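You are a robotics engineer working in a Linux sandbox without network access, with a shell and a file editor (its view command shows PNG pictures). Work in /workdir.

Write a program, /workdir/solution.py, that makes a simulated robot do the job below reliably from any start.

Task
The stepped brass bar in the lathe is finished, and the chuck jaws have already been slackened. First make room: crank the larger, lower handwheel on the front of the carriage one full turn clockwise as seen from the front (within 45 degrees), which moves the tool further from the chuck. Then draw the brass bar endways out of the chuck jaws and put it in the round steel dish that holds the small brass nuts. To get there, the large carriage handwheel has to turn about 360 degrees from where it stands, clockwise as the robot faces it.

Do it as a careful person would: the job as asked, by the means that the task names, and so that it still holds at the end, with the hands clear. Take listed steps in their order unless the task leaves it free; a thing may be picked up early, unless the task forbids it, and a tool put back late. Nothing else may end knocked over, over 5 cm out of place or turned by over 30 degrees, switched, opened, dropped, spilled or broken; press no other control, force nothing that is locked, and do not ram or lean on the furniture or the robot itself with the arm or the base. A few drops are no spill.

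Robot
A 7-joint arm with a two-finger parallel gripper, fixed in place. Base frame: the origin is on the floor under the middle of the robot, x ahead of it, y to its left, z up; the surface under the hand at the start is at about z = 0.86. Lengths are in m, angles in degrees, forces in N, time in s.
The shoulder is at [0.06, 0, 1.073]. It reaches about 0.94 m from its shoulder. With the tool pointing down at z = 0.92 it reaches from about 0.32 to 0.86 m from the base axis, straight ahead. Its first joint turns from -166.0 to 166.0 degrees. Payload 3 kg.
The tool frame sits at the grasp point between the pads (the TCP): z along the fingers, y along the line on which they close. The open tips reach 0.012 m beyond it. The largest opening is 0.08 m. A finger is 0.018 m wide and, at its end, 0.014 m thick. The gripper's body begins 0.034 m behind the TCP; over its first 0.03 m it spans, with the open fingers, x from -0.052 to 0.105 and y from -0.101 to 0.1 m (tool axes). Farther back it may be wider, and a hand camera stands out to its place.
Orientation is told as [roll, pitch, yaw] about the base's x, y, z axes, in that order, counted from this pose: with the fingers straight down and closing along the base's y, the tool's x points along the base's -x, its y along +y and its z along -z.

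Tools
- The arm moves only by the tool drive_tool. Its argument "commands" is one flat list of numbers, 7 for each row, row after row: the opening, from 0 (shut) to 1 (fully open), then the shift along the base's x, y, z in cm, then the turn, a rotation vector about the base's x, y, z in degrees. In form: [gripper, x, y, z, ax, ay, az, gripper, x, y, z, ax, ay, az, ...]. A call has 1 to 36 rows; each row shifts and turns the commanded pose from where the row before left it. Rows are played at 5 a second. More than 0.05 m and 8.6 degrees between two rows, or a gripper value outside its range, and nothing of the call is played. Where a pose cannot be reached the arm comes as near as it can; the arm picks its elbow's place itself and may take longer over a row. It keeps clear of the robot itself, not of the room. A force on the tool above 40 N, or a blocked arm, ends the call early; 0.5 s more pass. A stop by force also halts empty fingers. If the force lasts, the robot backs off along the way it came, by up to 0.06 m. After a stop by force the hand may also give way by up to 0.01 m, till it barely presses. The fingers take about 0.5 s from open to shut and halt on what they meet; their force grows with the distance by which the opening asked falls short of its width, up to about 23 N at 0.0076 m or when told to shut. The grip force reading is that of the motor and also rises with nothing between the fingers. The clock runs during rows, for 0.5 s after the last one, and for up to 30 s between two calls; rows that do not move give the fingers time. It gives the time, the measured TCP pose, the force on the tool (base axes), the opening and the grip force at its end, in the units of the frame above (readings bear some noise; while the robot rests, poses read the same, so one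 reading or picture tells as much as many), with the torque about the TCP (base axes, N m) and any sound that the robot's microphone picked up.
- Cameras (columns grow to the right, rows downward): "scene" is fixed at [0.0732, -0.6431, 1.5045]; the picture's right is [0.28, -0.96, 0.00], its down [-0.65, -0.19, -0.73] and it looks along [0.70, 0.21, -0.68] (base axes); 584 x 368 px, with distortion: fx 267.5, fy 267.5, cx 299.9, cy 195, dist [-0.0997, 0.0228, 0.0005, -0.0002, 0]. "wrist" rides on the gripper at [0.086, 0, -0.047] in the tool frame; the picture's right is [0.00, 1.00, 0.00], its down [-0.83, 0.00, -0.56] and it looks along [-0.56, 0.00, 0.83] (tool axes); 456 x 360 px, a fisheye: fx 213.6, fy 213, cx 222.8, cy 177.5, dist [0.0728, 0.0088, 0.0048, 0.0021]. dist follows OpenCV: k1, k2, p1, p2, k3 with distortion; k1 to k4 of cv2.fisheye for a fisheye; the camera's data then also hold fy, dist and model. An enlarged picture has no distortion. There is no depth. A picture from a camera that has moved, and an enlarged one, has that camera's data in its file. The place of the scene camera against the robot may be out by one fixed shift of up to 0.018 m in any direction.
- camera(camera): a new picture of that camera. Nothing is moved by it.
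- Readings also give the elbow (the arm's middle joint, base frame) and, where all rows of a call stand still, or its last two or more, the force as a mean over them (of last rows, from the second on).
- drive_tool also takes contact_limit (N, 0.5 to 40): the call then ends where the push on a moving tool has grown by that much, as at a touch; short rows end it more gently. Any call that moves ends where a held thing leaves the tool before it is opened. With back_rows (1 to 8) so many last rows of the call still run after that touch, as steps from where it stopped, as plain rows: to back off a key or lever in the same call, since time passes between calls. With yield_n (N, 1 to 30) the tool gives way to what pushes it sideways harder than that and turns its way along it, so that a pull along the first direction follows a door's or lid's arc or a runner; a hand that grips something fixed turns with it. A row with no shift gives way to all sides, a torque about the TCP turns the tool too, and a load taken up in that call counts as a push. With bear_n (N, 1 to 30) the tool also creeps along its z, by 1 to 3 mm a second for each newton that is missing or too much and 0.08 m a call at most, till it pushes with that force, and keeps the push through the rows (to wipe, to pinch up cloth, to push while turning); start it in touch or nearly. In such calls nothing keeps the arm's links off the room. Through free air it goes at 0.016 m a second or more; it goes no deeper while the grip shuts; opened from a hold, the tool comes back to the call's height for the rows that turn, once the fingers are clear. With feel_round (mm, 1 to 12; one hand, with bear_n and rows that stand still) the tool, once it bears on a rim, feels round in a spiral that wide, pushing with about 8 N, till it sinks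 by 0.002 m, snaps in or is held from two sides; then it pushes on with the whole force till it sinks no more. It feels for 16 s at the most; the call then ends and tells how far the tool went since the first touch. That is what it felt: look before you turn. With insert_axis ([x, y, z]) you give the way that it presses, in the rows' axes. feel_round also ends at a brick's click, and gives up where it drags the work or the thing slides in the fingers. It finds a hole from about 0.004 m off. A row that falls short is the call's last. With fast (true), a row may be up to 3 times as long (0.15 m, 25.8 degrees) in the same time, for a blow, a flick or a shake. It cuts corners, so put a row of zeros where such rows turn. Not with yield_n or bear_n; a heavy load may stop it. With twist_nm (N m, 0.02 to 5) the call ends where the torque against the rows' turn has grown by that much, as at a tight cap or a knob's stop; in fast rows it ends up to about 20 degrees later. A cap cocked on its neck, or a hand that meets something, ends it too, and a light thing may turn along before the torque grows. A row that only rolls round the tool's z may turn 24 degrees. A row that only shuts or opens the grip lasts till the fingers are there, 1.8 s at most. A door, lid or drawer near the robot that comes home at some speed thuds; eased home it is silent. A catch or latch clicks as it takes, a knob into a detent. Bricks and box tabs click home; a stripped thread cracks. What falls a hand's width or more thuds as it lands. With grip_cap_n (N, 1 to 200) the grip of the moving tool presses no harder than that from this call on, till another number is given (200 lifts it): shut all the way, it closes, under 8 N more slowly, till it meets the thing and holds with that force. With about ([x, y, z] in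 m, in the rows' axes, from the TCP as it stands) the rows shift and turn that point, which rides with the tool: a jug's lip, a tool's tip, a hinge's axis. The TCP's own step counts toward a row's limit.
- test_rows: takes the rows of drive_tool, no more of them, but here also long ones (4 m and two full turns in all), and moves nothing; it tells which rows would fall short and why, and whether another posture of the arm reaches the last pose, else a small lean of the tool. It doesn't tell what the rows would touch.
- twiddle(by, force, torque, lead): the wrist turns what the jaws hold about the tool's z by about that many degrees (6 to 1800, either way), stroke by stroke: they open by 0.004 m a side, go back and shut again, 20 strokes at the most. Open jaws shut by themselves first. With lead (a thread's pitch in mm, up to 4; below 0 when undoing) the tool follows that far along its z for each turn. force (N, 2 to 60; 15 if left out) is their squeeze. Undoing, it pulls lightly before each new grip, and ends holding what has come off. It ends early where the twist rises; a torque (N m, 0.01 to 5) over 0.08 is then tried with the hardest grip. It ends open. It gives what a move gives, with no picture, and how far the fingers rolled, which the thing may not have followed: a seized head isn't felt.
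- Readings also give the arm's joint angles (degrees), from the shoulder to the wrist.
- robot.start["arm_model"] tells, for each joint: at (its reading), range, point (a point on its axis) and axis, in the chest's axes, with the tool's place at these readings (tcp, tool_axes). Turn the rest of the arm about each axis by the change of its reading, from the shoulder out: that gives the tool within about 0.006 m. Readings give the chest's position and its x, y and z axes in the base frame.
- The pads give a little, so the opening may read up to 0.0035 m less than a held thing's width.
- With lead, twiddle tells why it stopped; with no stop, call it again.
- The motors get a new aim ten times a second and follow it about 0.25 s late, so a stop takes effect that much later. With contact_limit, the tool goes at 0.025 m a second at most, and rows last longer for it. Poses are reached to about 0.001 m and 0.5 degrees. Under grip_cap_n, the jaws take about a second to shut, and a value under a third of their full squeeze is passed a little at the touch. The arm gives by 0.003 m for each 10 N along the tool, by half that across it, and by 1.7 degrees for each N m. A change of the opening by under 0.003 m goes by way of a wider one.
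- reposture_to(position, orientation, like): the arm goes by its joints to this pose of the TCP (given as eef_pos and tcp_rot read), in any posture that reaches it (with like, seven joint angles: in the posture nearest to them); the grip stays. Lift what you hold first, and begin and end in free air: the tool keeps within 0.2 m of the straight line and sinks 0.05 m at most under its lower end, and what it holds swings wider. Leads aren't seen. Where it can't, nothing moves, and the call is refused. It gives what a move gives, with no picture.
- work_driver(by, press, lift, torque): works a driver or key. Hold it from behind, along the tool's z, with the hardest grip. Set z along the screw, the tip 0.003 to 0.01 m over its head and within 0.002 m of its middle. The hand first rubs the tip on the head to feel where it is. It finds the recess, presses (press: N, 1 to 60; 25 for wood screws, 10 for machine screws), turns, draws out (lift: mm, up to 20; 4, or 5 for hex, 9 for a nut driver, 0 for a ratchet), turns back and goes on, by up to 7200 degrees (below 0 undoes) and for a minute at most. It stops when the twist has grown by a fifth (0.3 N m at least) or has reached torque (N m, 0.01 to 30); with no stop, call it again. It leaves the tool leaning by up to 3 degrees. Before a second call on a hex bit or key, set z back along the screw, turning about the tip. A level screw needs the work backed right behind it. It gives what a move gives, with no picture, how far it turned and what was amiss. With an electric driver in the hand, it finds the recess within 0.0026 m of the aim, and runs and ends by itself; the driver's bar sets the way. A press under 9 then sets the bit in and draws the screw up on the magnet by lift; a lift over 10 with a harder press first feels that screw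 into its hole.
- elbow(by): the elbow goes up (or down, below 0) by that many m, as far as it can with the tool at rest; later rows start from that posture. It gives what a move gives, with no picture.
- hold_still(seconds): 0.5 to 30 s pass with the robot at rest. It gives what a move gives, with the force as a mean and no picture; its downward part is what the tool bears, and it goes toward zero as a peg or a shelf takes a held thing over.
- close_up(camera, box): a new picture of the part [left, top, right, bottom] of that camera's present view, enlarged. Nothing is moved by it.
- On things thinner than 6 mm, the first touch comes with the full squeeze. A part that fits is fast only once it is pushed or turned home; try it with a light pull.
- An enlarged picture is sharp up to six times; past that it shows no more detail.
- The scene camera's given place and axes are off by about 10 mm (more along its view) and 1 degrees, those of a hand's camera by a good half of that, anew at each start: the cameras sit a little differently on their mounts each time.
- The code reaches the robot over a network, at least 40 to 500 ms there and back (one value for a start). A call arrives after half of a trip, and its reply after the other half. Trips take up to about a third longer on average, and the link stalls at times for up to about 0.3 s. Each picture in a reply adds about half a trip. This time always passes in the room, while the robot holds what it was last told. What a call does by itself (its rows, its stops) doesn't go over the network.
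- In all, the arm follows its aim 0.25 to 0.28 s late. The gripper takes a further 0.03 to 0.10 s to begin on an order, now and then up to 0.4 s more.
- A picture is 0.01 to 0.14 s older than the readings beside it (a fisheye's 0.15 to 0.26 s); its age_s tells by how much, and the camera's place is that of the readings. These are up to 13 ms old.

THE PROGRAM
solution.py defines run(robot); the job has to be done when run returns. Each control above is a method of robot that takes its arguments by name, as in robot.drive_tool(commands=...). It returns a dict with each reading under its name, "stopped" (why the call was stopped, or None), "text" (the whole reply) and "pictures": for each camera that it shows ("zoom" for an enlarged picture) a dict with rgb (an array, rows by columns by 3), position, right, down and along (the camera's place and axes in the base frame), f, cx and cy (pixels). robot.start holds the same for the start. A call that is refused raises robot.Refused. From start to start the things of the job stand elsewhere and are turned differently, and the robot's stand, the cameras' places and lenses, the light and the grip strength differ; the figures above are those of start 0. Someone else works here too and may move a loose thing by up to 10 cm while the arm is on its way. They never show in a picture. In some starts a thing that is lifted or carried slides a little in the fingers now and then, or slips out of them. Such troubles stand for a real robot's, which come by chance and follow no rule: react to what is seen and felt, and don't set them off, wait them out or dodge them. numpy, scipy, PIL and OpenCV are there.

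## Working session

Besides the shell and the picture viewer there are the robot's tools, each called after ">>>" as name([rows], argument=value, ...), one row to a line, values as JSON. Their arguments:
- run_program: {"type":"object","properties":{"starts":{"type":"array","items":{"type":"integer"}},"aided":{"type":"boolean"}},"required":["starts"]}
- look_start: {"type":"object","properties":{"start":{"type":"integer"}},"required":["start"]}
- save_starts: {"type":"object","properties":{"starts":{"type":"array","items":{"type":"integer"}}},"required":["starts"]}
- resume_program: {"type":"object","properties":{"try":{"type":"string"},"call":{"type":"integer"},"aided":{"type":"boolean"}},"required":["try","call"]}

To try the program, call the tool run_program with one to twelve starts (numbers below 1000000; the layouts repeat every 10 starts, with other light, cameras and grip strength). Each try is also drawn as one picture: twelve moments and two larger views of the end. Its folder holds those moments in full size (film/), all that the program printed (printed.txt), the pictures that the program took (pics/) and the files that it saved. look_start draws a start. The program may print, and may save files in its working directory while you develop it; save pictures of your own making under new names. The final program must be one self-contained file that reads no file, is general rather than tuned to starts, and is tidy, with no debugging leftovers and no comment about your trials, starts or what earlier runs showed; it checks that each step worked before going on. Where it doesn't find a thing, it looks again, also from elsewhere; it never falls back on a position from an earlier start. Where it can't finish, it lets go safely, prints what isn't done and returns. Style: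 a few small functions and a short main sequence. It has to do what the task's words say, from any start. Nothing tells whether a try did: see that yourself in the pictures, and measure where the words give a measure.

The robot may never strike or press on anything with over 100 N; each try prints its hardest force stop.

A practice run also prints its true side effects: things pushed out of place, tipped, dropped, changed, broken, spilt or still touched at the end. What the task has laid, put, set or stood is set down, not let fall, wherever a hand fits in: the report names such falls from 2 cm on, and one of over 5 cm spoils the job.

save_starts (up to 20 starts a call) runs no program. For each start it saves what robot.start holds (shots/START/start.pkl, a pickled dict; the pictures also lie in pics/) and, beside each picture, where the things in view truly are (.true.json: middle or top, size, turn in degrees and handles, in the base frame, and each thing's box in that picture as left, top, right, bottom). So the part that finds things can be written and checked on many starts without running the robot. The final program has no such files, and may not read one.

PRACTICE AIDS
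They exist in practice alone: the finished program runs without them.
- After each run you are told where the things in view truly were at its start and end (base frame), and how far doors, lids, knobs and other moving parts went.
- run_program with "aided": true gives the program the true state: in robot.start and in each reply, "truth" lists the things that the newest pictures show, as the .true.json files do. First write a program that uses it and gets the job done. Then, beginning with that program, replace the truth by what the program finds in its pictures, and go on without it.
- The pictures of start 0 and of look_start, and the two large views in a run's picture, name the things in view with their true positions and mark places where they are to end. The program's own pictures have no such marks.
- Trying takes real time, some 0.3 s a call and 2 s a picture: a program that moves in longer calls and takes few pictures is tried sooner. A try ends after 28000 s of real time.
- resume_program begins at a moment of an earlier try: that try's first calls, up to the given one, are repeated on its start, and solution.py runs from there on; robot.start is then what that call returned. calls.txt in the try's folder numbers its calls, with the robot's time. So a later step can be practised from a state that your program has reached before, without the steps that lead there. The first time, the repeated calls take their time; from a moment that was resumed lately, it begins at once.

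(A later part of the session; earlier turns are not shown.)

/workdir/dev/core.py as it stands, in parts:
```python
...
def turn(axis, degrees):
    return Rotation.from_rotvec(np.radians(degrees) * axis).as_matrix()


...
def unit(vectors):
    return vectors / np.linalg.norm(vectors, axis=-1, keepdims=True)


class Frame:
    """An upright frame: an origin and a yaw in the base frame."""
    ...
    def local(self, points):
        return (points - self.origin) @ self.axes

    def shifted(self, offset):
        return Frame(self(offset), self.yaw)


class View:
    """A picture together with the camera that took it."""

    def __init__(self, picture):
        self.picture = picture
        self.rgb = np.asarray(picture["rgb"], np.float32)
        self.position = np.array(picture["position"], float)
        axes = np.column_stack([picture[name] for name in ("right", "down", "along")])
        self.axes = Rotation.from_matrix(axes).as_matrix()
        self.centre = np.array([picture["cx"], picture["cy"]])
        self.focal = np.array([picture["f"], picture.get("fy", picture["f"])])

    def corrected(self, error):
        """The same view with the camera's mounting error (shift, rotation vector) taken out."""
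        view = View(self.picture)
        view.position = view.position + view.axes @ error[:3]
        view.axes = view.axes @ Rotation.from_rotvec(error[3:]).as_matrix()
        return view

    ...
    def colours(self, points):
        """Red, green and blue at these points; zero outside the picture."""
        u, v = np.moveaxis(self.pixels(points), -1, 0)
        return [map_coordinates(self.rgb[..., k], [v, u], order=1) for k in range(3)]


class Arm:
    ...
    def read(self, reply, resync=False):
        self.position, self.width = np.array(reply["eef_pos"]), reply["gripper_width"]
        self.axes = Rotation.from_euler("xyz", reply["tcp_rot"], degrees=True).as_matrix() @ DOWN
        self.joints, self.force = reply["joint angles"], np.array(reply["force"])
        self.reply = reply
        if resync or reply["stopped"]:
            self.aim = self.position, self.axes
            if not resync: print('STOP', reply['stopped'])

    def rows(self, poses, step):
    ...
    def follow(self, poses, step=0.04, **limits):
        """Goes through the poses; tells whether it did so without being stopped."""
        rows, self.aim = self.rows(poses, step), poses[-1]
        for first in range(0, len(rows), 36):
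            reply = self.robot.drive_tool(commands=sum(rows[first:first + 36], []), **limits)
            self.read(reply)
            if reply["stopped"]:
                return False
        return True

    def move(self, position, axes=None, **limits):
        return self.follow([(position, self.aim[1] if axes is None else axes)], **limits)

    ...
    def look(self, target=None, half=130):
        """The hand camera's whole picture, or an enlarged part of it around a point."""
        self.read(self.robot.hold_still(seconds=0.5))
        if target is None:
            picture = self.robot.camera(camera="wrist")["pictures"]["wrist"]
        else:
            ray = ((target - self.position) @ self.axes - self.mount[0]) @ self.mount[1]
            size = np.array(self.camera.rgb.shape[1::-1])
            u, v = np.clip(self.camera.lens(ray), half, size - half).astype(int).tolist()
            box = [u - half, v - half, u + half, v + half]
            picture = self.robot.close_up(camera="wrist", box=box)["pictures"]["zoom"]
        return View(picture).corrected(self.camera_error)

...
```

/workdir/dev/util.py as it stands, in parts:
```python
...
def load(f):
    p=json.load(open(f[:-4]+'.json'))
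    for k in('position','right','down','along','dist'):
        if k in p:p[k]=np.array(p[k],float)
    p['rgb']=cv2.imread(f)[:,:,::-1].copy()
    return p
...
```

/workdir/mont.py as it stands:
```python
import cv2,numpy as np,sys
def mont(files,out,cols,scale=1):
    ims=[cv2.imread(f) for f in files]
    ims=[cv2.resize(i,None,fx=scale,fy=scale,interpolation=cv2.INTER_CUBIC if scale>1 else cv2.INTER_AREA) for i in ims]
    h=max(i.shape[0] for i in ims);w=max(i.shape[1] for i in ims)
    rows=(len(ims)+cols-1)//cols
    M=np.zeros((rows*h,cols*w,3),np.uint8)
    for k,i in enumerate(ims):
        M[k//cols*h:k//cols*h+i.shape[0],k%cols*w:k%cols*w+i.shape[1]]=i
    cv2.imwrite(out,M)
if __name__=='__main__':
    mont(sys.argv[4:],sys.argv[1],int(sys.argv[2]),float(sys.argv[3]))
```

>>> run_program(starts=[6,8,9,17,14], aided=true)

```text
start 6: the program ran to its end; ended at 172 s after 124 calls; force stops 0; side effects: none; picture: runs/014_start6/film.png
truly, at the start (base frame, m): large carriage handwheel middle [0.666, -0.289, 0.92], turned to 1890.0 degrees (shut 0.0, open 360.0); stepped brass bar middle [0.81, -0.077, 1.051], turned 0.0 degrees; steel parts dish middle [0.385, 0.002, 0.881], turned -20.0 degrees; cross slide handwheel middle [0.632, -0.304, 0.998], turned to 0.0 degrees (shut 0.0, open 360.0); tool post lever middle [0.723, -0.28, 1.101], turned to 0.0 degrees (shut 0.0, open 90.0)
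truly, at the end (base frame, m): large carriage handwheel middle [0.666, -0.309, 0.92], turned to 2252.0 degrees (shut 0.0, open 360.0); stepped brass bar middle [0.388, 0.037, 0.878], turned 165.0 degrees; steel parts dish middle [0.385, 0.002, 0.881], turned -20.0 degrees; spare union nut middle [0.409, -0.007, 0.878], turned -20.0 degrees; spare union nut middle [0.401, 0.022, 0.878], turned 3.0 degrees; spare union nut middle [0.384, -0.024, 0.878], turned 72.0 degrees; spare union nut middle [0.37, 0.023, 0.878], turned 26.0 degrees; spare union nut middle [0.36, -0.005, 0.878], turned 49.0 degrees; direction switch middle [0.672, 0.065, 0.985], turned to 45.0 degrees (shut -45.0, open 45.0); red stop button middle [0.673, 0.068, 0.932], slid to -0.0 (shut 0.0, open 0.005); speed dial middle [0.673, 0.142, 0.987], turned to 40.0 degrees (shut -120.0, open 120.0); green start button middle [0.674, 0.148, 0.932], slid to -0.0 (shut 0.0, open 0.005); chuck jaw middle [0.788, -0.075, 1.045], slid to 0.0008 (shut -0.001, open 0.009); cross slide handwheel middle [0.632, -0.324, 0.998], turned to 0.2 degrees (shut 0.0, open 360.0); red isolator switch middle [0.59, 0.344, 0.93], turned to 90.0 degrees (shut 0.0, open 90.0); lathe chuck middle [0.809, -0.038, 1.052], turned to -0.0 degrees (shut 0.0, open 360.0)
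truly, parts that move: large carriage handwheel turns from 0 (shut) to 360 (open) degrees: 1890 at the start, 1889.7 to 2252 on the way, 2252 at the end; cross slide handwheel turns from 0 (shut) to 360 (open) degrees: 0 at the start, 0 to 0.2 on the way, 0.2 at the end; tool post lever turns from 0 (shut) to 90 (open) degrees: 0 at the start, 0 to 0 on the way, 0 at the end; direction switch turns from -45 (shut) to 45 (open) degrees: 45 at the start, 45 to 45 on the way, 45 at the end; chuck jaw slides from -1 (shut) to 9 (open) mm: 0.8 at the start, 0.8 to 0.8 on the way, 0.8 at the end; lathe chuck turns from 0 (shut) to 360 (open) degrees: -0 at the start, -0 to -0 on the way, -0 at the end; red stop button slides from 0 (shut) to 5 (open) mm: -0 at the start, -0 to -0 on the way, -0 at the end; speed dial turns from -120 (shut) to 120 (open) degrees: 40 at the start, 40 to 40 on the way, 40 at the end
(31, 3, 13, 13) (60, 2, 13, 14) (92, 4, 14, 15) (124, 2, 16, 16) (153, 2, 18, 18) (181, 5, 19, 19) (210, 5, 20, 18) (239, 4, 16, 15) (269, 4, 15, 14) (302, 4, 13, 13) (331, 2, 13, 13) (361, 3, 13, 13)
bar 0.0074 0.0075
place 0.01726787921402039 True

start 8: the program ran to its end; ended at 185 s after 124 calls; force stops 0; side effects: none; picture: runs/014_start8/film.png
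truly, at the start (base frame, m): large carriage handwheel middle [0.428, 0.514, 0.92], turned to 1890.0 degrees (shut 0.0, open 360.0); stepped brass bar middle [0.379, 0.766, 1.051], turned 45.0 degrees; steel parts dish middle [0.15, 0.481, 0.881], turned 69.0 degrees; tool post lever middle [0.461, 0.561, 1.101], turned to 0.0 degrees (shut 0.0, open 90.0); cross slide handwheel middle [0.414, 0.48, 0.998], turned to 0.0 degrees (shut 0.0, open 360.0); spare union nut middle [0.128, 0.466, 0.878], turned 115.0 degrees; spare union nut middle [0.13, 0.497, 0.878], turned 92.0 degrees; swarf-covered tool holder middle [0.458, 0.618, 1.073], turned -45.0 degrees; direction switch middle [0.182, 0.769, 0.985], turned to 45.0 degrees (shut -45.0, open 45.0); chuck jaw middle [0.362, 0.752, 1.045], slid to 0.0008 (shut -0.001, open 0.009)
truly, at the end (base frame, m): large carriage handwheel middle [0.426, 0.517, 0.919], turned to 1850.5 degrees (shut 0.0, open 360.0); stepped brass bar middle [0.141, 0.513, 0.878], turned -177.0 degrees; steel parts dish middle [0.15, 0.481, 0.881], turned 69.0 degrees; spare union nut middle [0.159, 0.505, 0.878], turned 69.0 degrees; spare union nut middle [0.176, 0.48, 0.878], turned 161.0 degrees; spare union nut middle [0.13, 0.497, 0.878], turned 92.0 degrees; spare union nut middle [0.157, 0.456, 0.878], turned 138.0 degrees; spare union nut middle [0.128, 0.466, 0.878], turned 115.0 degrees; cross slide handwheel middle [0.412, 0.481, 0.999], turned to -20.3 degrees (shut 0.0, open 360.0); swarf-covered tool holder middle [0.456, 0.619, 1.073], turned -45.0 degrees; tool post lever middle [0.46, 0.562, 1.101], turned to 0.0 degrees (shut 0.0, open 90.0); chuck jaw middle [0.362, 0.752, 1.045], slid to 0.0008 (shut -0.001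, open 0.009); speed dial middle [0.128, 0.824, 0.987], turned to 40.0 degrees (shut -120.0, open 120.0); top slide middle [0.49, 0.566, 1.038], slid to 0.0 (shut -0.008, open 0.03); feed lever middle [0.49, 0.456, 0.93], turned to 0.1 degrees (shut 0.0, open 50.0); green start button middle [0.124, 0.829, 0.932], slid to -0.0 (shut 0.0, open 0.005)
truly, parts that move: large carriage handwheel turns from 0 (shut) to 360 (open) degrees: 1890 at the start, 1845.1 to 1890 on the way, 1850.5 at the end; tool post lever turns from 0 (shut) to 90 (open) degrees: 0 at the start, 0 to 0 on the way, 0 at the end; cross slide handwheel turns from 0 (shut) to 360 (open) degrees: 0 at the start, -28.9 to 25.5 on the way, -20.3 at the end; direction switch turns from -45 (shut) to 45 (open) degrees: 45 at the start, 45 to 45 on the way, 45 at the end; chuck jaw slides from -1 (shut) to 9 (open) mm: 0.8 at the start, 0.8 to 0.8 on the way, 0.8 at the end; top slide slides from -8 (shut) to 30 (open) mm: -0 at the start, -0 to -0 on the way, 0 at the end; lathe chuck turns from 0 (shut) to 360 (open) degrees: -0 at the start, -0 to -0 on the way, -0 at the end; red stop button slides from 0 (shut) to 5 (open) mm: -0 at the start, -0 to -0 on the way, -0 at the end
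STOP stopped in row 2: the force on the tool changed by as much as was asked; the commanded pose now lies on the row's line, as far along as the tool got
(-36, 0, 8, 0) (-36, 0, 0, 0) (-36, 1, 0, 0) (-36, 4, 0, 0) (-36, 2, 0, 0) (-36, 1, 0, 0) (-36, 1, 0, 0) (-36, 0, 0, 0) (-36, 1, 0, 0) (-39, 1, 0, 0) (-39, 9, 0, 0) (-39, 1, 0, 0)
bar 0.0071 0.0073
place 0.017190161504344183 True

start 9: the program ran to its end; ended at 180 s after 124 calls; force stops 0; side effects: none; picture: runs/014_start9/film.png
truly, at the start (base frame, m): large carriage handwheel middle [0.373, -0.64, 0.92], turned to 1890.0 degrees (shut 0.0, open 360.0); stepped brass bar middle [0.624, -0.591, 1.051], turned -45.0 degrees; steel parts dish middle [0.519, -0.172, 0.881], turned 12.0 degrees; direction switch middle [0.628, -0.394, 0.985], turned to 45.0 degrees (shut -45.0, open 45.0); speed dial middle [0.682, -0.34, 0.987], turned to 40.0 degrees (shut -120.0, open 120.0); black rubber mat middle [0.755, -0.47, 1.127], turned -135.0 degrees; spare union nut middle [0.502, -0.192, 0.878], turned 81.0 degrees; spare union nut middle [0.532, -0.195, 0.878], turned 104.0 degrees; spare union nut middle [0.495, -0.162, 0.878], turned 58.0 degrees; red stop button middle [0.63, -0.392, 0.932], slid to -0.0 (shut 0.0, open 0.005); spare union nut middle [0.544, -0.167, 0.878], turned 12.0 degrees; spare union nut middle [0.522, -0.147, 0.878], turned 35.0 degrees; green start button middle [0.687, -0.336, 0.932], slid to -0.0 (shut 0.0, open 0.005); chuck jaw middle [0.61, -0.574, 1.045], slid to 0.0008 (shut -0.001, open 0.009); lathe chuck middle [0.652, -0.563, 1.052], turned to -0.0 degrees (shut 0.0, open 360.0); chuck jaw middle [0.63, -0.594, 1.075], slid to 0.0008 (shut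 -0.001, open 0.009)
truly, at the end (base frame, m): large carriage handwheel middle [0.359, -0.654, 0.92], turned to 2249.4 degrees (shut 0.0, open 360.0); stepped brass bar middle [0.544, -0.146, 0.878], turned 135.0 degrees; steel parts dish middle [0.52, -0.172, 0.881], turned 12.0 degrees; spare union nut middle [0.533, -0.195, 0.878], turned 104.0 degrees; spare union nut middle [0.544, -0.169, 0.878], turned 14.0 degrees; spare union nut middle [0.502, -0.192, 0.878], turned 81.0 degrees; spare union nut middle [0.522, -0.146, 0.878], turned 35.0 degrees; spare union nut middle [0.496, -0.162, 0.878], turned 58.0 degrees; speed dial middle [0.682, -0.34, 0.987], turned to 40.0 degrees (shut -120.0, open 120.0); green start button middle [0.687, -0.336, 0.932], slid to -0.0 (shut 0.0, open 0.005); direction switch middle [0.628, -0.394, 0.985], turned to 45.0 degrees (shut -45.0, open 45.0); red stop button middle [0.63, -0.392, 0.932], slid to -0.0 (shut 0.0, open 0.005); red isolator switch middle [0.767, -0.138, 0.93], turned to 90.0 degrees (shut 0.0, open 90.0); belt door middle [0.853, -0.369, 1.015], turned to 0.0 degrees (shut 0.0, open 88.0); chuck key middle [0.84, -0.048, 0.866], turned 47.0 degrees; black rubber mat middle [0.755, -0.47, 1.127], turned -135.0 degrees
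truly, parts that move: large carriage handwheel turns from 0 (shut) to 360 (open) degrees: 1890 at the start, 1888.8 to 2249.4 on the way, 2249.4 at the end; direction switch turns from -45 (shut) to 45 (open) degrees: 45 at the start, 45 to 45 on the way, 45 at the end; speed dial turns from -120 (shut) to 120 (open) degrees: 40 at the start, 40 to 40 on the way, 40 at the end; red stop button slides from 0 (shut) to 5 (open) mm: -0 at the start, -0 to -0 on the way, -0 at the end; green start button slides from 0 (shut) to 5 (open) mm: -0 at the start, -0 to -0 on the way, -0 at the end; chuck jaw slides from -1 (shut) to 9 (open) mm: 0.8 at the start, 0.8 to 0.8 on the way, 0.8 at the end; lathe chuck turns from 0 (shut) to 360 (open) degrees: -0 at the start, -0 to -0 on the way, -0 at the end; tool post lever turns from 0 (shut) to 90 (open) degrees: 0 at the start, 0 to 0 on the way, 0 at the end
(33, 2, 13, 14) (61, 4, 13, 14) (91, 6, 14, 15) (125, 2, 16, 16) (153, 4, 18, 18) (180, 9, 18, 19) (210, 5, 20, 18) (239, 5, 17, 15) (271, 4, 14, 13) (304, 4, 13, 14) (333, 2, 13, 13) (359, 4, 13, 13)
bar 0.0071 0.0072
STOP stopped in row 2: the force on the tool changed by as much as was asked; the commanded pose now lies on the row's line, as far along as the tool got
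place 0.01746715472687601 False

start 17: the program ran to its end; ended at 179 s after 124 calls; force stops 0; side effects: none; picture: runs/014_start17/film.png
truly, at the start (base frame, m): large carriage handwheel middle [0.676, 0.196, 0.92], turned to 1890.0 degrees (shut 0.0, open 360.0); stepped brass bar middle [0.627, 0.447, 1.051], turned 45.0 degrees; steel parts dish middle [0.215, 0.412, 0.881], turned -165.0 degrees; direction switch middle [0.429, 0.451, 0.985], turned to 45.0 degrees (shut -45.0, open 45.0); speed dial middle [0.375, 0.505, 0.987], turned to 40.0 degrees (shut -120.0, open 120.0); black rubber mat middle [0.506, 0.578, 1.127], turned -45.0 degrees; red stop button middle [0.427, 0.453, 0.932], slid to -0.0 (shut 0.0, open 0.005); green start button middle [0.372, 0.51, 0.932], slid to -0.0 (shut 0.0, open 0.005); chuck jaw middle [0.61, 0.433, 1.045], slid to 0.0008 (shut -0.001, open 0.009); spare union nut middle [0.239, 0.403, 0.878], turned -119.0 degrees; lathe chuck middle [0.599, 0.475, 1.052], turned to -0.0 degrees (shut 0.0, open 360.0); spare union nut middle [0.214, 0.386, 0.878], turned -142.0 degrees; chuck jaw middle [0.629, 0.453, 1.075], slid to 0.0008 (shut -0.001, open 0.009); spare union nut middle [0.231, 0.432, 0.878], turned -96.0 degrees; spare union nut middle [0.19, 0.405, 0.878], turned -165.0 degrees; spare union nut middle [0.2, 0.433, 0.878], turned -73.0 degrees
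truly, at the end (base frame, m): large carriage handwheel middle [0.69, 0.182, 0.92], turned to 2251.9 degrees (shut 0.0, open 360.0); stepped brass bar middle [0.218, 0.446, 0.878], turned 127.0 degrees; steel parts dish middle [0.215, 0.412, 0.881], turned -165.0 degrees; spare union nut middle [0.231, 0.432, 0.878], turned -96.0 degrees; spare union nut middle [0.239, 0.403, 0.878], turned -119.0 degrees; spare union nut middle [0.2, 0.433, 0.878], turned -73.0 degrees; spare union nut middle [0.214, 0.386, 0.878], turned -142.0 degrees; spare union nut middle [0.19, 0.405, 0.878], turned -165.0 degrees; speed dial middle [0.375, 0.505, 0.987], turned to 40.0 degrees (shut -120.0, open 120.0); green start button middle [0.372, 0.51, 0.932], slid to -0.0 (shut 0.0, open 0.005); red isolator switch middle [0.174, 0.59, 0.93], turned to 90.0 degrees (shut 0.0, open 90.0); direction switch middle [0.429, 0.451, 0.985], turned to 45.0 degrees (shut -45.0, open 45.0); red stop button middle [0.427, 0.453, 0.932], slid to -0.0 (shut 0.0, open 0.005); belt door middle [0.405, 0.676, 1.015], turned to 0.0 degrees (shut 0.0, open 88.0); chuck key middle [0.084, 0.663, 0.866], turned 137.0 degrees; black rubber mat middle [0.506, 0.578, 1.127], turned -45.0 degrees
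truly, parts that move: large carriage handwheel turns from 0 (shut) to 360 (open) degrees: 1890 at the start, 1888.3 to 2251.9 on the way, 2251.9 at the end; direction switch turns from -45 (shut) to 45 (open) degrees: 45 at the start, 45 to 45 on the way, 45 at the end; speed dial turns from -120 (shut) to 120 (open) degrees: 40 at the start, 40 to 40 on the way, 40 at the end; red stop button slides from 0 (shut) to 5 (open) mm: -0 at the start, -0 to -0 on the way, -0 at the end; green start button slides from 0 (shut) to 5 (open) mm: -0 at the start, -0 to -0 on the way, -0 at the end; chuck jaw slides from -1 (shut) to 9 (open) mm: 0.8 at the start, 0.8 to 0.8 on the way, 0.8 at the end; lathe chuck turns from 0 (shut) to 360 (open) degrees: -0 at the start, -0 to -0 on the way, -0 at the end; tool post lever turns from 0 (shut) to 90 (open) degrees: 0 at the start, 0 to 0 on the way, 0 at the end
(32, 3, 13, 14) (62, 3, 13, 14) (91, 4, 14, 15) (126, 3, 15, 16) (155, 3, 18, 18) (182, 5, 18, 19) (213, 4, 19, 17) (243, 4, 16, 15) (272, 3, 14, 14) (299, 3, 14, 13) (330, 2, 13, 13) (361, 3, 13, 13)
bar 0.007 0.0075
place 0.017146961951317014 True

start 14: the program ran to its end; ended at 154 s after 124 calls; force stops 0; side effects: stepped brass bar was let fall 5 cm into its place; picture: runs/014_start14/film.png
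truly, at the start (base frame, m): large carriage handwheel middle [0.569, 0.302, 0.92], turned to 1890.0 degrees (shut 0.0, open 360.0); steel parts dish middle [0.243, 0.255, 0.881], turned -143.0 degrees; cross slide handwheel middle [0.555, 0.268, 0.998], turned to 0.0 degrees (shut 0.0, open 360.0); tool post lever middle [0.603, 0.349, 1.101], turned to 0.0 degrees (shut 0.0, open 90.0); small top slide handwheel middle [0.711, 0.273, 1.033], turned to 0.0 degrees (shut 0.0, open 360.0); tailstock clamp lever middle [0.808, 0.193, 1.043], turned to 0.0 degrees (shut 0.0, open 60.0); feed lever middle [0.633, 0.243, 0.93], turned to 0.0 degrees (shut 0.0, open 50.0); top slide middle [0.633, 0.352, 1.038], slid to -0.0 (shut -0.008, open 0.03); tailstock quill middle [0.761, 0.314, 1.052], slid to 0.0 (shut 0.0, open 0.036); cross slide middle [0.648, 0.357, 1.004], slid to 0.0 (shut -0.02, open 0.012); swarf-covered tool holder middle [0.599, 0.406, 1.073], turned -45.0 degrees; tailstock handwheel middle [0.894, 0.181, 1.054], turned to 0.0 degrees (shut 0.0, open 360.0); tailstock middle [0.84, 0.239, 1.002], slid to -0.04 (shut -0.04, open 0.14); lathe carriage middle [0.675, 0.37, 0.967], slid to 0.105 (shut -0.024, open 0.13)
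truly, at the end (base frame, m): large carriage handwheel middle [0.584, 0.288, 0.92], turned to 2250.8 degrees (shut 0.0, open 360.0); stepped brass bar middle [0.231, 0.218, 0.878], turned 175.0 degrees; steel parts dish middle [0.243, 0.255, 0.881], turned -143.0 degrees; spare union nut middle [0.25, 0.28, 0.878], turned -74.0 degrees; spare union nut middle [0.269, 0.256, 0.878], turned -97.0 degrees; spare union nut middle [0.221, 0.27, 0.878], turned -51.0 degrees; spare union nut middle [0.251, 0.231, 0.878], turned -120.0 degrees; spare union nut middle [0.222, 0.24, 0.878], turned -143.0 degrees; direction switch middle [0.323, 0.557, 0.985], turned to 45.0 degrees (shut -45.0, open 45.0); cross slide handwheel middle [0.57, 0.253, 0.998], turned to 0.2 degrees (shut 0.0, open 360.0); chuck jaw middle [0.504, 0.539, 1.045], slid to 0.0008 (shut -0.001, open 0.009); green start button middle [0.266, 0.616, 0.932], slid to -0.0 (shut 0.0, open 0.005); swarf-covered tool holder middle [0.613, 0.391, 1.073], turned -45.0 degrees; tool post lever middle [0.617, 0.334, 1.101], turned to 0.0 degrees (shut 0.0, open 90.0); lathe chuck middle [0.493, 0.581, 1.052], turned to 0.0 degrees (shut 0.0, open 360.0); chuck jaw middle [0.523, 0.559, 1.075], slid to 0.0008 (shut -0.001, open 0.009)
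truly, parts that move: large carriage handwheel turns from 0 (shut) to 360 (open) degrees: 1890 at the start, 1889.1 to 2250.8 on the way, 2250.8 at the end; cross slide handwheel turns from 0 (shut) to 360 (open) degrees: 0 at the start, 0 to 0.2 on the way, 0.2 at the end; tool post lever turns from 0 (shut) to 90 (open) degrees: 0 at the start, 0 to 0 on the way, 0 at the end; small top slide handwheel turns from 0 (shut) to 360 (open) degrees: 0 at the start, 0 to 0 on the way, 0 at the end; tailstock clamp lever turns from 0 (shut) to 60 (open) degrees: 0 at the start, 0 to 0 on the way, 0 at the end; feed lever turns from 0 (shut) to 50 (open) degrees: 0 at the start, 0 to 0.1 on the way, 0.1 at the end; top slide slides from -8 (shut) to 30 (open) mm: -0 at the start, -0 to -0 on the way, -0 at the end; tailstock quill slides from 0 (shut) to 36 (open) mm: 0 at the start, 0 to 0 on the way, 0 at the end
(31, 3, 13, 14) (59, 4, 13, 14) (89, 4, 14, 15) (125, 4, 16, 16) (153, 3, 17, 17) (182, 6, 18, 19) (211, 3, 19, 18) (241, 3, 16, 15) (272, 2, 14, 14) (303, 4, 13, 13) (331, 2, 13, 13) (361, 3, 13, 13)
bar 0.0074 0.0077
place 0.01729074613932153 True
```

```bash
cd /workdir; python - <<'E'
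import sys;sys.path.insert(0,'dev')
from core import *
import pickle
np.set_printoptions(precision=3,suppress=True,linewidth=150)
for r,keys in(('014_start8',('wheel0','wheel1')),('014_start14',('dish','over','end')),('014_start6',('dish','over','end'))):
    d=pickle.load(open(f'runs/{r}/data.pkl','rb'));F=Frame(*d['lathe'])
    for k in keys:
        for i,(pic,t,p,R) in enumerate(d[k]):
            print(r,k,F.local(p),(F.axes.T@R)[:,2]);cv2.imwrite(f'/tmp/{r}_{k}{i}.png',pic['rgb'][:,:,::-1])
E
sed -n 14,30p runs/014_start8/calls.txt | tr '\n' ';'; tail -12 runs/014_start14/calls.txt | tr '\n' ';'; python mont.py /tmp/m.png 3 0.7 /tmp/014_start8_wheel0?.png /tmp/014_start14_{dish0,over0,end0}.png
```

```text
014_start8 wheel0 [-0.189 -0.11   0.94 ] [ 0.853  0.492 -0.174]
014_start8 wheel0 [-0.19  -0.029  0.941] [ 0.913  0.369 -0.174]
014_start8 wheel0 [-0.19   0.018  0.942] [ 0.913  0.369 -0.174]
014_start8 wheel1 [-0.192 -0.157  0.953] [ 0.892  0.452 -0.008]
014_start8 wheel1 [-0.191 -0.077  0.954] [ 0.946  0.325 -0.006]
014_start8 wheel1 [-0.191  0.002  0.954] [ 0.946  0.325 -0.006]
014_start14 dish [-0.253  0.197  1.01 ] [-0.002  0.    -1.   ]
014_start14 over [-0.312  0.172  0.958] [ 0.043 -0.08  -0.996]
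014_start14 end [-0.252  0.197  1.043] [-0.003 -0.003 -1.   ]
014_start6 dish [-0.271  0.291  1.01 ] [-0.003  0.002 -1.   ]
014_start6 over [-0.291  0.328  0.957] [ 0.087 -0.004 -0.996]
014_start6 end [-0.272  0.29   1.01 ] [ 0.  0. -1.]
14 17.9 s drive_tool;15 22.1 s reposture_to;16 24.1 s drive_tool;17 25.3 s hold_still;18 25.5 s close_up;19 26.9 s drive_tool;20 28.1 s hold_still;21 28.3 s close_up;22 32.0 s drive_tool;23 33.2 s hold_still;24 33.4 s close_up;25 34.9 s drive_tool;26 36.3 s drive_tool;27 39.4 s drive_tool;28 40.4 s drive_tool;29 46.2 s drive_tool;30 48.3 s drive_tool;113 142.0 s close_up;114 142.1 s camera;115 144.3 s drive_tool;116 145.4 s hold_still;117 145.5 s close_up;118 147.5 s drive_tool;119 148.4 s drive_tool;120 149.8 s drive_tool;121 151.0 s drive_tool;122 153.2 s drive_tool;123 154.3 s hold_still;124 154.4 s close_up;
```

View /tmp/m.png

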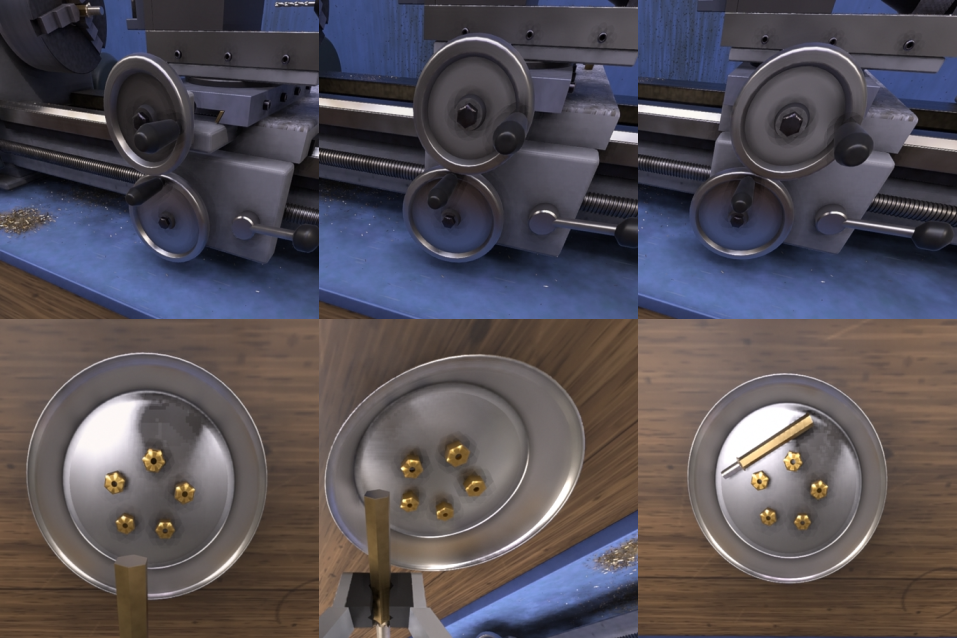

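```bash
cd /workdir; python - <<'E'
import sys;sys.path.insert(0,'dev')
from core import *
import pickle
np.set_printoptions(precision=1,suppress=True,linewidth=170)
for r in('012_start10','014_start6','014_start9','014_start17','014_start14'):
    d=pickle.load(open(f'runs/{r}/data.pkl','rb'));F=Frame(*d['lathe']);A=[];B=[]
    for k,dy in(('wheel0',0),('wheel1',-.02)):
        for (pic,t,p,R),y in zip(d[k],(-.11,-.03,.05)):
            aim=np.array([-.19,y+dy,.94]);A.append(F.local(p)-aim);B.append(F.local(np.array(pic['position'])-R@[.086,0,-.0465])-aim)
    for (pic,t,p,R),(x,z) in zip(d['bar'],((-.02,1.19),(.085,1.19))):
        aim=np.array([x,.13,z]);A.append(F.local(p)-aim);B.append(F.local(np.array(pic['position'])-R@[.086,0,-.0465])-aim)
    print(r,'eef',(1000*np.array(A)).round(1).tolist());print('   cam',(1000*np.array(B)).round(1).tolist())
E
```

```text
012_start10 eef [[0.1, -1.4, 1.0], [0.7, 0.1, 0.8], [-0.4, -0.6, 0.8], [-0.1, -1.0, -2.1], [0.5, -0.2, -0.7], [0.1, 1.5, 0.2], [0.6, -0.7, -0.3], [-1.2, -1.9, 0.7]]
   cam [[0.3, -1.4, -0.2], [1.1, 0.3, -0.4], [-0.1, -0.2, -0.3], [0.1, -1.2, -3.2], [0.4, 0.0, -2.1], [0.4, 1.6, -1.1], [1.1, -0.5, -0.9], [-0.2, -1.9, 0.2]]
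014_start6 eef [[-1.3, 0.2, 0.2], [0.9, -0.0, -0.2], [-1.2, 0.7, -0.4], [1.0, -1.1, 1.0], [-0.2, -0.1, 0.7], [-0.4, 0.4, 0.3], [-0.0, 0.4, 0.3], [-0.2, 0.6, 0.3]]
   cam [[-3.3, -0.3, -1.2], [-1.4, -0.1, -1.5], [-3.2, 1.1, -1.8], [-0.8, -1.6, -0.1], [-2.3, -0.2, -0.9], [-2.1, 0.2, -1.0], [-1.7, 0.4, -0.5], [-1.6, 0.3, 0.2]]
014_start9 eef [[0.1, 1.3, 0.1], [-0.6, 0.0, -0.8], [-2.3, 1.7, -2.5], [0.1, 0.3, 0.9], [-0.4, 2.0, 1.4], [-1.4, 1.2, 0.0], [-0.5, -0.5, -0.8], [0.9, -0.2, 0.9]]
   cam [[-1.8, 1.6, -1.6], [-2.5, 1.0, -2.4], [-4.4, 2.6, -4.2], [-1.9, 1.1, -0.6], [-2.2, 2.8, -0.5], [-3.4, 2.1, -1.7], [-1.8, 0.4, -1.9], [-0.4, 0.5, -0.1]]
014_start17 eef [[-0.7, -0.2, -0.8], [-0.4, 0.5, 0.0], [-0.9, -0.4, -0.2], [-0.4, 1.2, -0.4], [-0.4, 1.5, -1.2], [0.0, 0.1, 0.6], [1.6, 0.5, 1.3], [0.6, 0.5, 1.3]]
   cam [[-2.6, -0.7, -2.4], [-2.6, 0.2, -1.7], [-3.1, -0.1, -1.5], [-2.3, 0.5, -1.6], [-2.4, 1.2, -2.5], [-1.8, 0.1, -1.0], [-0.1, 0.0, 0.6], [-0.7, 0.4, 0.9]]
014_start14 eef [[-0.2, 0.5, -2.1], [-0.1, 1.9, -1.8], [0.8, 0.5, -0.2], [-2.2, -1.2, -1.2], [-1.6, 0.8, -1.5], [-1.9, 1.5, 0.7], [-0.4, -0.5, 0.8], [-0.1, -0.7, 0.4]]
   cam [[-1.9, -0.9, -3.4], [-1.8, 1.1, -3.1], [-1.0, -0.1, -1.3], [-3.8, -2.8, -2.5], [-3.4, -0.2, -2.7], [-3.5, 0.9, -0.5], [-1.9, -1.5, 0.1], [-1.1, -1.6, -0.0]]
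```

```bash
cd /workdir; cat > dev/e11.py <<'E'
class Arm0(Arm):
    def __init__(s,robot):
        s.robot=robot;s.opening=.08;s.read(robot.start,True)
def run(robot):
    a=Arm0(robot); lathe=Frame([.442,.528,0],45)
    rows=a.rows([(lathe([-.19,.05,.94]),a.axes)],.04)
    print(robot.test_rows(commands=sum(rows,[])))
    a.move(lathe([-.19,.05,.94]));print({k:v for k,v in a.reply.items() if k not in('truth',)})
E
cat dev/core.py dev/e11.py > solution.py
```

```text
(no output)
```

>>> resume_program(try="014_start8", call=20)

```text
start 8: the program ran to its end; ended at 32 s after 2 calls; force stops 0; side effects: none; picture: runs/015_start8/film.png
truly, at the start (base frame, m): large carriage handwheel middle [0.428, 0.514, 0.92], turned to 1890.0 degrees (shut 0.0, open 360.0); stepped brass bar middle [0.379, 0.766, 1.051], turned 45.0 degrees; steel parts dish middle [0.15, 0.481, 0.881], turned 69.0 degrees; tool post lever middle [0.461, 0.561, 1.101], turned to 0.0 degrees (shut 0.0, open 90.0); cross slide handwheel middle [0.414, 0.48, 0.998], turned to 0.0 degrees (shut 0.0, open 360.0); spare union nut middle [0.128, 0.466, 0.878], turned 115.0 degrees; spare union nut middle [0.13, 0.497, 0.878], turned 92.0 degrees; swarf-covered tool holder middle [0.458, 0.618, 1.073], turned -45.0 degrees; direction switch middle [0.182, 0.769, 0.985], turned to 45.0 degrees (shut -45.0, open 45.0); chuck jaw middle [0.362, 0.752, 1.045], slid to 0.0008 (shut -0.001, open 0.009)
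truly, at the end (base frame, m): large carriage handwheel middle [0.428, 0.514, 0.92], turned to 1890.0 degrees (shut 0.0, open 360.0); stepped brass bar middle [0.379, 0.766, 1.051], turned 45.0 degrees; steel parts dish middle [0.15, 0.481, 0.881], turned 69.0 degrees; spare union nut middle [0.176, 0.48, 0.878], turned 161.0 degrees; cross slide handwheel middle [0.414, 0.48, 0.998], turned to 0.0 degrees (shut 0.0, open 360.0); spare union nut middle [0.157, 0.456, 0.878], turned 138.0 degrees; spare union nut middle [0.159, 0.505, 0.878], turned 69.0 degrees; spare union nut middle [0.128, 0.466, 0.878], turned 115.0 degrees; spare union nut middle [0.13, 0.497, 0.878], turned 92.0 degrees; feed lever middle [0.492, 0.455, 0.93], turned to 0.0 degrees (shut 0.0, open 50.0); top slide middle [0.491, 0.565, 1.038], slid to -0.0 (shut -0.008, open 0.03); cross slide middle [0.506, 0.569, 1.004], slid to 0.0 (shut -0.02, open 0.012); tool post lever middle [0.461, 0.561, 1.101], turned to 0.0 degrees (shut 0.0, open 90.0); swarf-covered tool holder middle [0.458, 0.618, 1.073], turned -45.0 degrees; lathe carriage middle [0.534, 0.582, 0.967], slid to 0.105 (shut -0.024, open 0.13); small top slide handwheel middle [0.569, 0.486, 1.033], turned to 0.0 degrees (shut 0.0, open 360.0)
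truly, parts that move: large carriage handwheel turns from 0 (shut) to 360 (open) degrees: 1890 at the start, 1890 to 1890 on the way, 1890 at the end; tool post lever turns from 0 (shut) to 90 (open) degrees: 0 at the start, 0 to 0 on the way, 0 at the end; cross slide handwheel turns from 0 (shut) to 360 (open) degrees: 0 at the start, 0 to 0 on the way, 0 at the end; direction switch turns from -45 (shut) to 45 (open) degrees: 45 at the start, 45 to 45 on the way, 45 at the end; chuck jaw slides from -1 (shut) to 9 (open) mm: 0.8 at the start, 0.8 to 0.8 on the way, 0.8 at the end; top slide slides from -8 (shut) to 30 (open) mm: -0 at the start, -0 to -0 on the way, -0 at the end; lathe chuck turns from 0 (shut) to 360 (open) degrees: -0 at the start, -0 to -0 on the way, -0 at the end; red stop button slides from 0 (shut) to 5 (open) mm: -0 at the start, -0 to -0 on the way, -0 at the end
{'stopped': None, 'text': 'would fall short: row 2 (row 2: joint 5 at its end (1 is at the shoulder); short by 0.029 m and 0.0 degrees; no clear posture reaches the last pose from here; it does with the tool turned by [1.0, 2.0, 15.0] degrees about the base axes)', 'would fall short': 'row 2 (row 2: joint 5 at its end (1 is at the shoulder); short by 0.029 m and 0.0 degrees; no clear posture reaches the last pose from here; it does with the tool turned by [1.0, 2.0, 15.0] degrees about the base axes)', 'pictures': {}}
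{'stopped': None, 'text': "time: 31.6\neef_pos: [0.2919, 0.4078, 0.9416]\ntcp_rot: [0.4, 80.1, -112.1]\nforce: [0.1, 0.1, 0.2]\nft_torque: [0.0, -0.02, 0.0]\ngripper_width: 0.0803\ngrasp_force: 0.0\njoint angles: [137.5, -37.9, -93.4, 159.5, 163.6, 50.1, -31.9]\nelbow: [0.2612, -0.0745, 1.3179]\nout of reach, approached as far as the arm can: row 2 (row 2: joint 5 at its end (1 is at the shoulder); short by 0.029 m and 0.0 degrees)\njoints allow a turn about the tool's z of: [170.0, -190.0]\nchest position: [0.0, -0.0, 1.073]\nchest axes: [[1.0, 0.0, 0.0], [0.0, 1.0, 0.0], [0.0, 0.0, 1.0]]", 'time': 31.6, 'eef_pos': [0.2919, 0.4078, 0.9416], 'tcp_rot': [0.4, 80.1, -112.1], 'force': [0.1, 0.1, 0.2], 'ft_torque': [0.0, -0.02, 0.0], 'gripper_width': 0.0803, 'grasp_force': 0.0, 'joint angles': [137.5, -37.9, -93.4, 159.5, 163.6, 50.1, -31.9], 'elbow': [0.2612, -0.0745, 1.3179], 'out of reach, approached as far as the arm can': 'row 2 (row 2: joint 5 at its end (1 is at the shoulder); short by 0.029 m and 0.0 degrees)', "joints allow a turn about the tool's z of": [170.0, -190.0], 'chest position': [0.0, -0.0, 1.073], 'chest axes': [[1.0, 0.0, 0.0], [0.0, 1.0, 0.0], [0.0, 0.0, 1.0]], 'pictures': {}}
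```

```bash
cd /workdir; python - <<'E'
s=open('dev/core.py').read()
s=s.replace('''    def __init__(self, picture):
        self.picture = picture
        self.rgb = np.asarray(picture["rgb"], np.float32)
        self.position = np.array(picture["position"], float)
        axes = np.column_stack([picture[name] for name in ("right", "down", "along")])
        self.axes = Rotation.from_matrix(axes).as_matrix()
''','''    def __init__(self, picture, position=None):
        self.picture = picture
        self.rgb = np.asarray(picture["rgb"], np.float32)
        self.position = np.array(picture["position"] if position is None else position, float)
        axes = np.column_stack([picture[name] for name in ("right", "down", "along")])
        self.axes = Rotation.from_matrix(axes).as_matrix()
''').replace('''        view = View(self.picture)
        view.position = view.position + view.axes @ error[:3]
        view.axes = view.axes @ Rotation.from_rotvec(error[3:]).as_matrix()
''','''        view = View(self.picture, self.position + self.axes @ error[:3])
        view.axes = self.axes @ Rotation.from_rotvec(error[3:]).as_matrix()
''').replace("return View(picture).corrected(self.camera_error)","return View(picture, self.position + self.axes @ self.mount[0]).corrected(self.camera_error)")
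s=s.replace('''        if resync or reply["stopped"]:
            self.aim = self.position, self.axes
            if not resync: print('STOP', reply['stopped'])
''','''        stopped = bool(reply.get("stopped")) or "out of reach" in reply.get("text", "")
        if resync or stopped:
            self.aim = self.position, self.axes
        return not stopped
''').replace('''            self.read(reply)
            if reply["stopped"]:
''','''            if not self.read(reply):
''')
open('dev/core.py','w').write(s)
E
cat > dev/percep.py <<'E'


def grid(centre, half, step):
    """A level square of points around a centre."""
    line = np.arange(-half, half + step / 2, step)
    x, y = np.meshgrid(line, line, indexing="ij")
    return centre + np.stack([x, y, 0 * x], -1)


def find_tray_edge(views):
    """A frame on the line where the wooden bench meets the front of the lathe's blue tray."""
    found = []
    for view in views:
        points = grid(np.r_[view.position[:2], BENCH + 0.003], 0.7, 0.003)
        red, _, blue = view.colours(points)
        tray, wood = blue > 1.35 * red + 5, red > 1.15 * blue + 3
        found.append(points[maximum_filter(tray, 3) & maximum_filter(wood, 3)])
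    points, best = np.vstack(found), (0,)
    for yaw in np.arange(-180, 180, 0.5):
        counts, edges = np.histogram(points @ turn(Z, yaw)[:, 0], np.arange(0.2, 1.2, 0.004))
        best = max(best, (counts.max(), yaw, edges[counts.argmax()] + 0.002))
    if best[0] < 60:
        return None
    edge = Frame(turn(Z, best[1]) @ [best[2], 0, 0], best[1])
    for band in (0.012, 0.006, 0.004):
        x, y, _ = edge.local(points).T
        slope, offset = np.polyfit(y[abs(x) < band], x[abs(x) < band], 1)
        edge = Frame(edge([offset, 0, 0]), edge.yaw - np.degrees(np.arctan(slope)))
    return edge


def find_lathe(views):
    """The lathe's frame, roughly: from the tray's edge and the red and green buttons behind it."""
    edge = find_tray_edge(views)
    if edge is None:
        return None
    y = np.arange(-1, 1, 0.002)
    spots = np.stack(np.meshgrid(STOP_BUTTON[0] - TRAY_FRONT + np.arange(-0.012, 0.013, 0.002), y, STOP_BUTTON[2]), -1)[:, :, 0]
    score = 0
    for view in views:
        red, green, blue = gaussian_filter(view.colours(edge(spots)), (0, 2, 2))
        redness = ((red - np.maximum(green, blue)) / (red + 20)).max(1)
        red, green, blue = gaussian_filter(view.colours(edge(spots + BUTTON_SPACING * Y)), (0, 2, 2))
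        greenness = ((green - (red + blue) / 2) / (green + 20)).max(1)
        score = score + np.clip(redness - 0.2, 0, 1) * np.clip(greenness - 0.1, 0, 1)
    if score.max() < 0.01:
        return None
    return edge.shifted([-TRAY_FRONT, y[score.argmax()] - STOP_BUTTON[1], 0])


def camera_error(views):
    """The hand camera's mounting error, from features that several views share."""
    sift, features, pairs = cv2.SIFT_create(contrastThreshold=0.01), [], []
    for view in views:
        keys, codes = sift.detectAndCompute(cv2.cvtColor(view.rgb.astype(np.uint8), cv2.COLOR_RGB2GRAY), None)
        flat = (np.array([key.pt for key in keys]) - view.centre) / view.focal
        features.append((view, unit(np.c_[flat, np.ones(len(flat))]), codes))
    for (one, rays, codes), (other, other_rays, other_codes) in combinations(features, 2):
        matches = [best for best, second in cv2.BFMatcher().knnMatch(codes, other_codes, 2)
                   if best.distance < 0.7 * second.distance]
        if len(matches) > 12:
            pairs.append((one, rays[[match.queryIdx for match in matches]],
                          other, other_rays[[match.trainIdx for match in matches]]))

    def misses(error):
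        spin, out = Rotation.from_rotvec(error[3:]).as_matrix(), [0.02 * error]
        for one, rays, other, other_rays in pairs:
            base = one.position - other.position + (one.axes - other.axes) @ error[:3]
            a, b = rays @ (one.axes @ spin).T, other_rays @ (other.axes @ spin).T
            plane_a, plane_b = np.cross(base, a), np.cross(base, b)
            out.append((plane_a * b).sum(1) / np.sqrt((plane_a ** 2 + plane_b ** 2).sum(1)))
        return np.concatenate(out)

    error = np.zeros(6)
    for scale in (0.02, 0.005, 0.001):
        fit = least_squares(misses, error, loss="cauchy", f_scale=scale, x_scale=0.01)
        error = fit.x
    camera_error.info = [len(p[1]) for p in pairs], (abs(fit.fun) < .002).sum(), np.median(abs(fit.fun))
    return error
E
cat > dev/consts.py <<'E'
from itertools import combinations
BENCH = 0.86
TRAY_FRONT = -0.094
STOP_BUTTON = np.array([-0.013, 0.357, 0.932])
BUTTON_SPACING = 0.08
E
cat > dev/data.py <<'E'
import pickle,glob,sys,time,json
for f in('core','consts','percep'):exec(open(f'/workdir/dev/{f}.py').read())
np.set_printoptions(precision=1,suppress=True,linewidth=170)
LAY={0:(.689,.21,45),1:(.654,.245,45),3:(.636,-.289,0),4:(.583,.316,45),6:(.686,-.289,0),8:(.442,.528,45),9:(.387,-.654,-45)}
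LAY.update({7:LAY[0],2:LAY[1],5:LAY[4]})
def true_frame(s):x,y,a=LAY[s%10];return Frame([x,y,0],a)
def load(r):
    d=pickle.load(open(r+'/data.pkl','rb'));out={}
    for k,v in d.items():
        if k not in('start','lathe'):out[k]=[View(pic,p+R@[.086,0,-.0465]) for pic,t,p,R in v]
    bias=np.mean([v.position-v.picture['position'] for v in out['survey']],0)
    return out,Frame(d['lathe'][0]+bias,d['lathe'][1]),bias
RUNS=sorted(f[:-9] for f in glob.glob('/workdir/runs/*/data.pkl'))
E
cat > dev/t1.py <<'E'
from data import *
for s in range(20):
    v=View(pickle.load(open(f'/workdir/shots/{s}/start.pkl','rb'))['pictures']['wrist']);T=true_frame(s)
    t=time.time();e=find_tray_edge([v]);F=find_lathe([v])
    print(s,e and (round(e.yaw-T.yaw,1),round(1000*e.local(T([-.094,0,0]))[0])),F and 1000*T.local(F.origin),end=' | ')
print(time.time()-t)
for r in RUNS:
    d,T,b=load(r);t=time.time();e=camera_error(d['survey']);i=camera_error.info;t=time.time()-t
    F=find_lathe([v.corrected(e) for v in d['survey']])
    print(r[-11:],1000*e[:3],np.degrees(e[3:]).round(2).tolist(),i,round(t,1),F and (1000*T.local(F.origin),round(F.yaw-T.yaw,2)))
    e=camera_error(d['survey']+d['wheel0']+d['bar']+d['dish']);print('           ',1000*e[:3],np.degrees(e[3:]).round(2).tolist(),camera_error.info[1:])
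E
cd dev && python t1.py
```

```text
0 (np.float64(-0.8), 12) None | 1 (np.float64(0.5), -3) None | 2 (np.float64(0.6), 7) None | 3 (np.float64(-0.2), -1) [ 0.7 -0.3  0. ] | 4 (np.float64(0.2), -3) [2.6 2.9 0. ] | 5 (np.float64(-0.1), 2) [-2.3 -9.   0. ] | 6 None None | 7 (np.float64(-0.3), -1) [ 1.2 10.4  0. ] | 8 (np.float64(-0.5), 16) [-15.8 -11.6   0. ] | 9 (np.float64(0.2), -2) [ 1.7 -6.2  0. ] | 10 (np.float64(-0.1), 7) [-6.9  1.6  0. ] | 11 (np.float64(-0.7), 15) [-14.6  -3.6   0. ] | 12 (np.float64(0.2), 2) None | 13 (np.float64(-0.4), 2) [-2.4 -1.3  0. ] | 14 (np.float64(-0.4), 8) None | 15 (np.float64(0.4), 8) None | 16 None None | 17 (np.float64(-0.1), 15) [-14.5  -2.5   0. ] | 18 (np.float64(-0.6), 1) None | 19 (np.float64(0.5), 17) [-16.9 -16.    0. ] | 0.3096778392791748
012_start10 [ 1.5  2.9 -3.2] [-0.57, -0.22, -0.03] ([201, 156, 50, 181, 89, 81], np.int64(627), np.float64(0.00047830504563957133)) 0.9 (array([-0.2, -1.1, -0.5]), np.float64(0.12))
            [ 1.2  2.7 -3.6] [-0.61, -0.16, 0.02] (np.int64(906), np.float64(0.0008728883911727704))
014_start14 [6.7 2.  6.7] [0.27, 0.09, -0.53] ([181, 183, 49, 213, 86, 93], np.int64(636), np.float64(0.0006184107111126453)) 1.1 (array([-1.7, -2.6, -0.4]), np.float64(0.22))
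            [6.2 1.9 6.5] [0.26, 0.17, -0.41] (np.int64(895), np.float64(0.0013326973311598937))
014_start17 [-0.   5.3 -4.9] [-0.31, 0.47, 0.19] ([164, 162, 44, 142, 51, 82], np.int64(493), np.float64(0.0006429375748391183)) 0.8 (array([-3.4, -0.2, -0.4]), np.float64(0.04))
            [-0.1  5.  -5.2] [-0.35, 0.47, 0.24] (np.int64(620), np.float64(0.0011409761839446147))
/014_start6 [1.4 0.7 3.3] [0.59, 0.46, -0.09] ([194, 179, 36, 193, 77, 78], np.int64(615), np.float64(0.0005391088293385987)) 0.8 (array([-3.3, -0.1, -0.6]), np.float64(-0.11))
            [1.4 0.9 3.4] [0.61, 0.45, -0.09] (np.int64(851), np.float64(0.0011128459548858203))
/014_start8 [ 7.9  2.1 -6.7] [-0.37, 0.41, -0.14] ([138, 111, 51, 117, 82, 71], np.int64(444), np.float64(0.0006020934709775475)) 0.8 (array([ 0.1,  0.7, -0.8]), np.float64(-0.02))
            [ 7.7  1.8 -6.8] [-0.41, 0.44, -0.09] (np.int64(715), np.float64(0.001107826805034484))
/014_start9 [ 4.9 -0.2 -0.2] [-0.3, 0.14, -0.11] ([156, 143, 49, 173, 81, 70], np.int64(557), np.float64(0.0005718898400481701)) 0.9 (array([-2.2,  1.3, -1. ]), np.float64(0.32))
            [ 4.7 -0.6 -0.6] [-0.34, 0.16, -0.04] (np.int64(672), np.float64(0.0013364706936670845))
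```

```bash
cd /workdir && sed -i 's/maximum_filter(tray, 3) & maximum_filter(wood, 3)/maximum_filter(tray, 7) \& maximum_filter(wood, 7)/; s/for band in (0.012, 0.006, 0.004):/for band in (0.02, 0.012, 0.012):/' dev/percep.py && cd dev && python t1.py | head -1 | sed 's/np.float64//g' && cat > t2.py <<'E'
from data import *
rows=[]
for r in RUNS[:1]+RUNS[2:4]:
    d,T,b=load(r);e=camera_error(d['survey']);ims=[]
    for k,dy in(('wheel0',0),('wheel1',-.02)):
      for v in d[k][:3 if dy==0 else 2]:
        v=v.corrected(e);y,z=np.meshgrid(np.linspace(.05,-.05,280),np.linspace(.05,-.05,280))
        im=np.stack(v.colours(T(np.stack([0*y-.019,y+dy,z+.918],-1))),-1)[:,:,::-1]
        im=np.clip(im*1.6,0,255).astype(np.uint8).copy()
        for rad in(.040,.032):
            for a in np.arange(0,6.28,.2):cv2.circle(im,(int(round(139.5+rad*2790*np.cos(a))),int(round(139.5+rad*2790*np.sin(a)))),0,(0,255,0),-1)
        ims.append(im)
    rows.append(np.hstack(ims))
cv2.imwrite('/tmp/m.png',np.vstack(rows))
E
python t2.py
```

```text
0 ((-0.8), 12) None | 1 ((0.5), -3) None | 2 ((0.6), 7) None | 3 ((-0.2), -1) [ 0.5 -0.3  0. ] | 4 ((0.2), -3) [2.7 2.1 0. ] | 5 ((-0.1), 3) [-2.5 -8.4  0. ] | 6 ((-0.1), -1) [ 0.5 -5.4  0. ] | 7 ((-0.4), -1) [1.2 9.1 0. ] | 8 ((-0.5), 16) [-15.7 -12.6   0. ] | 9 ((0.2), -2) [ 1.5 -5.9  0. ] | 10 ((-0.1), 7) [-6.8  1.6  0. ] | 11 ((-0.8), 15) [-14.8  -3.1   0. ] | 12 ((0.2), 2) None | 13 ((-0.3), 2) [-2.3 -0.5  0. ] | 14 ((-0.4), 8) None | 15 ((0.4), 8) None | 16 ((0.1), 3) [-3.2 -1.8  0. ] | 17 ((-0.1), 14) [-14.4  -2.4   0. ] | 18 ((-0.6), 1) None | 19 ((0.5), 17) [-16.9 -15.4   0. ] | 0.5489969253540039
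```

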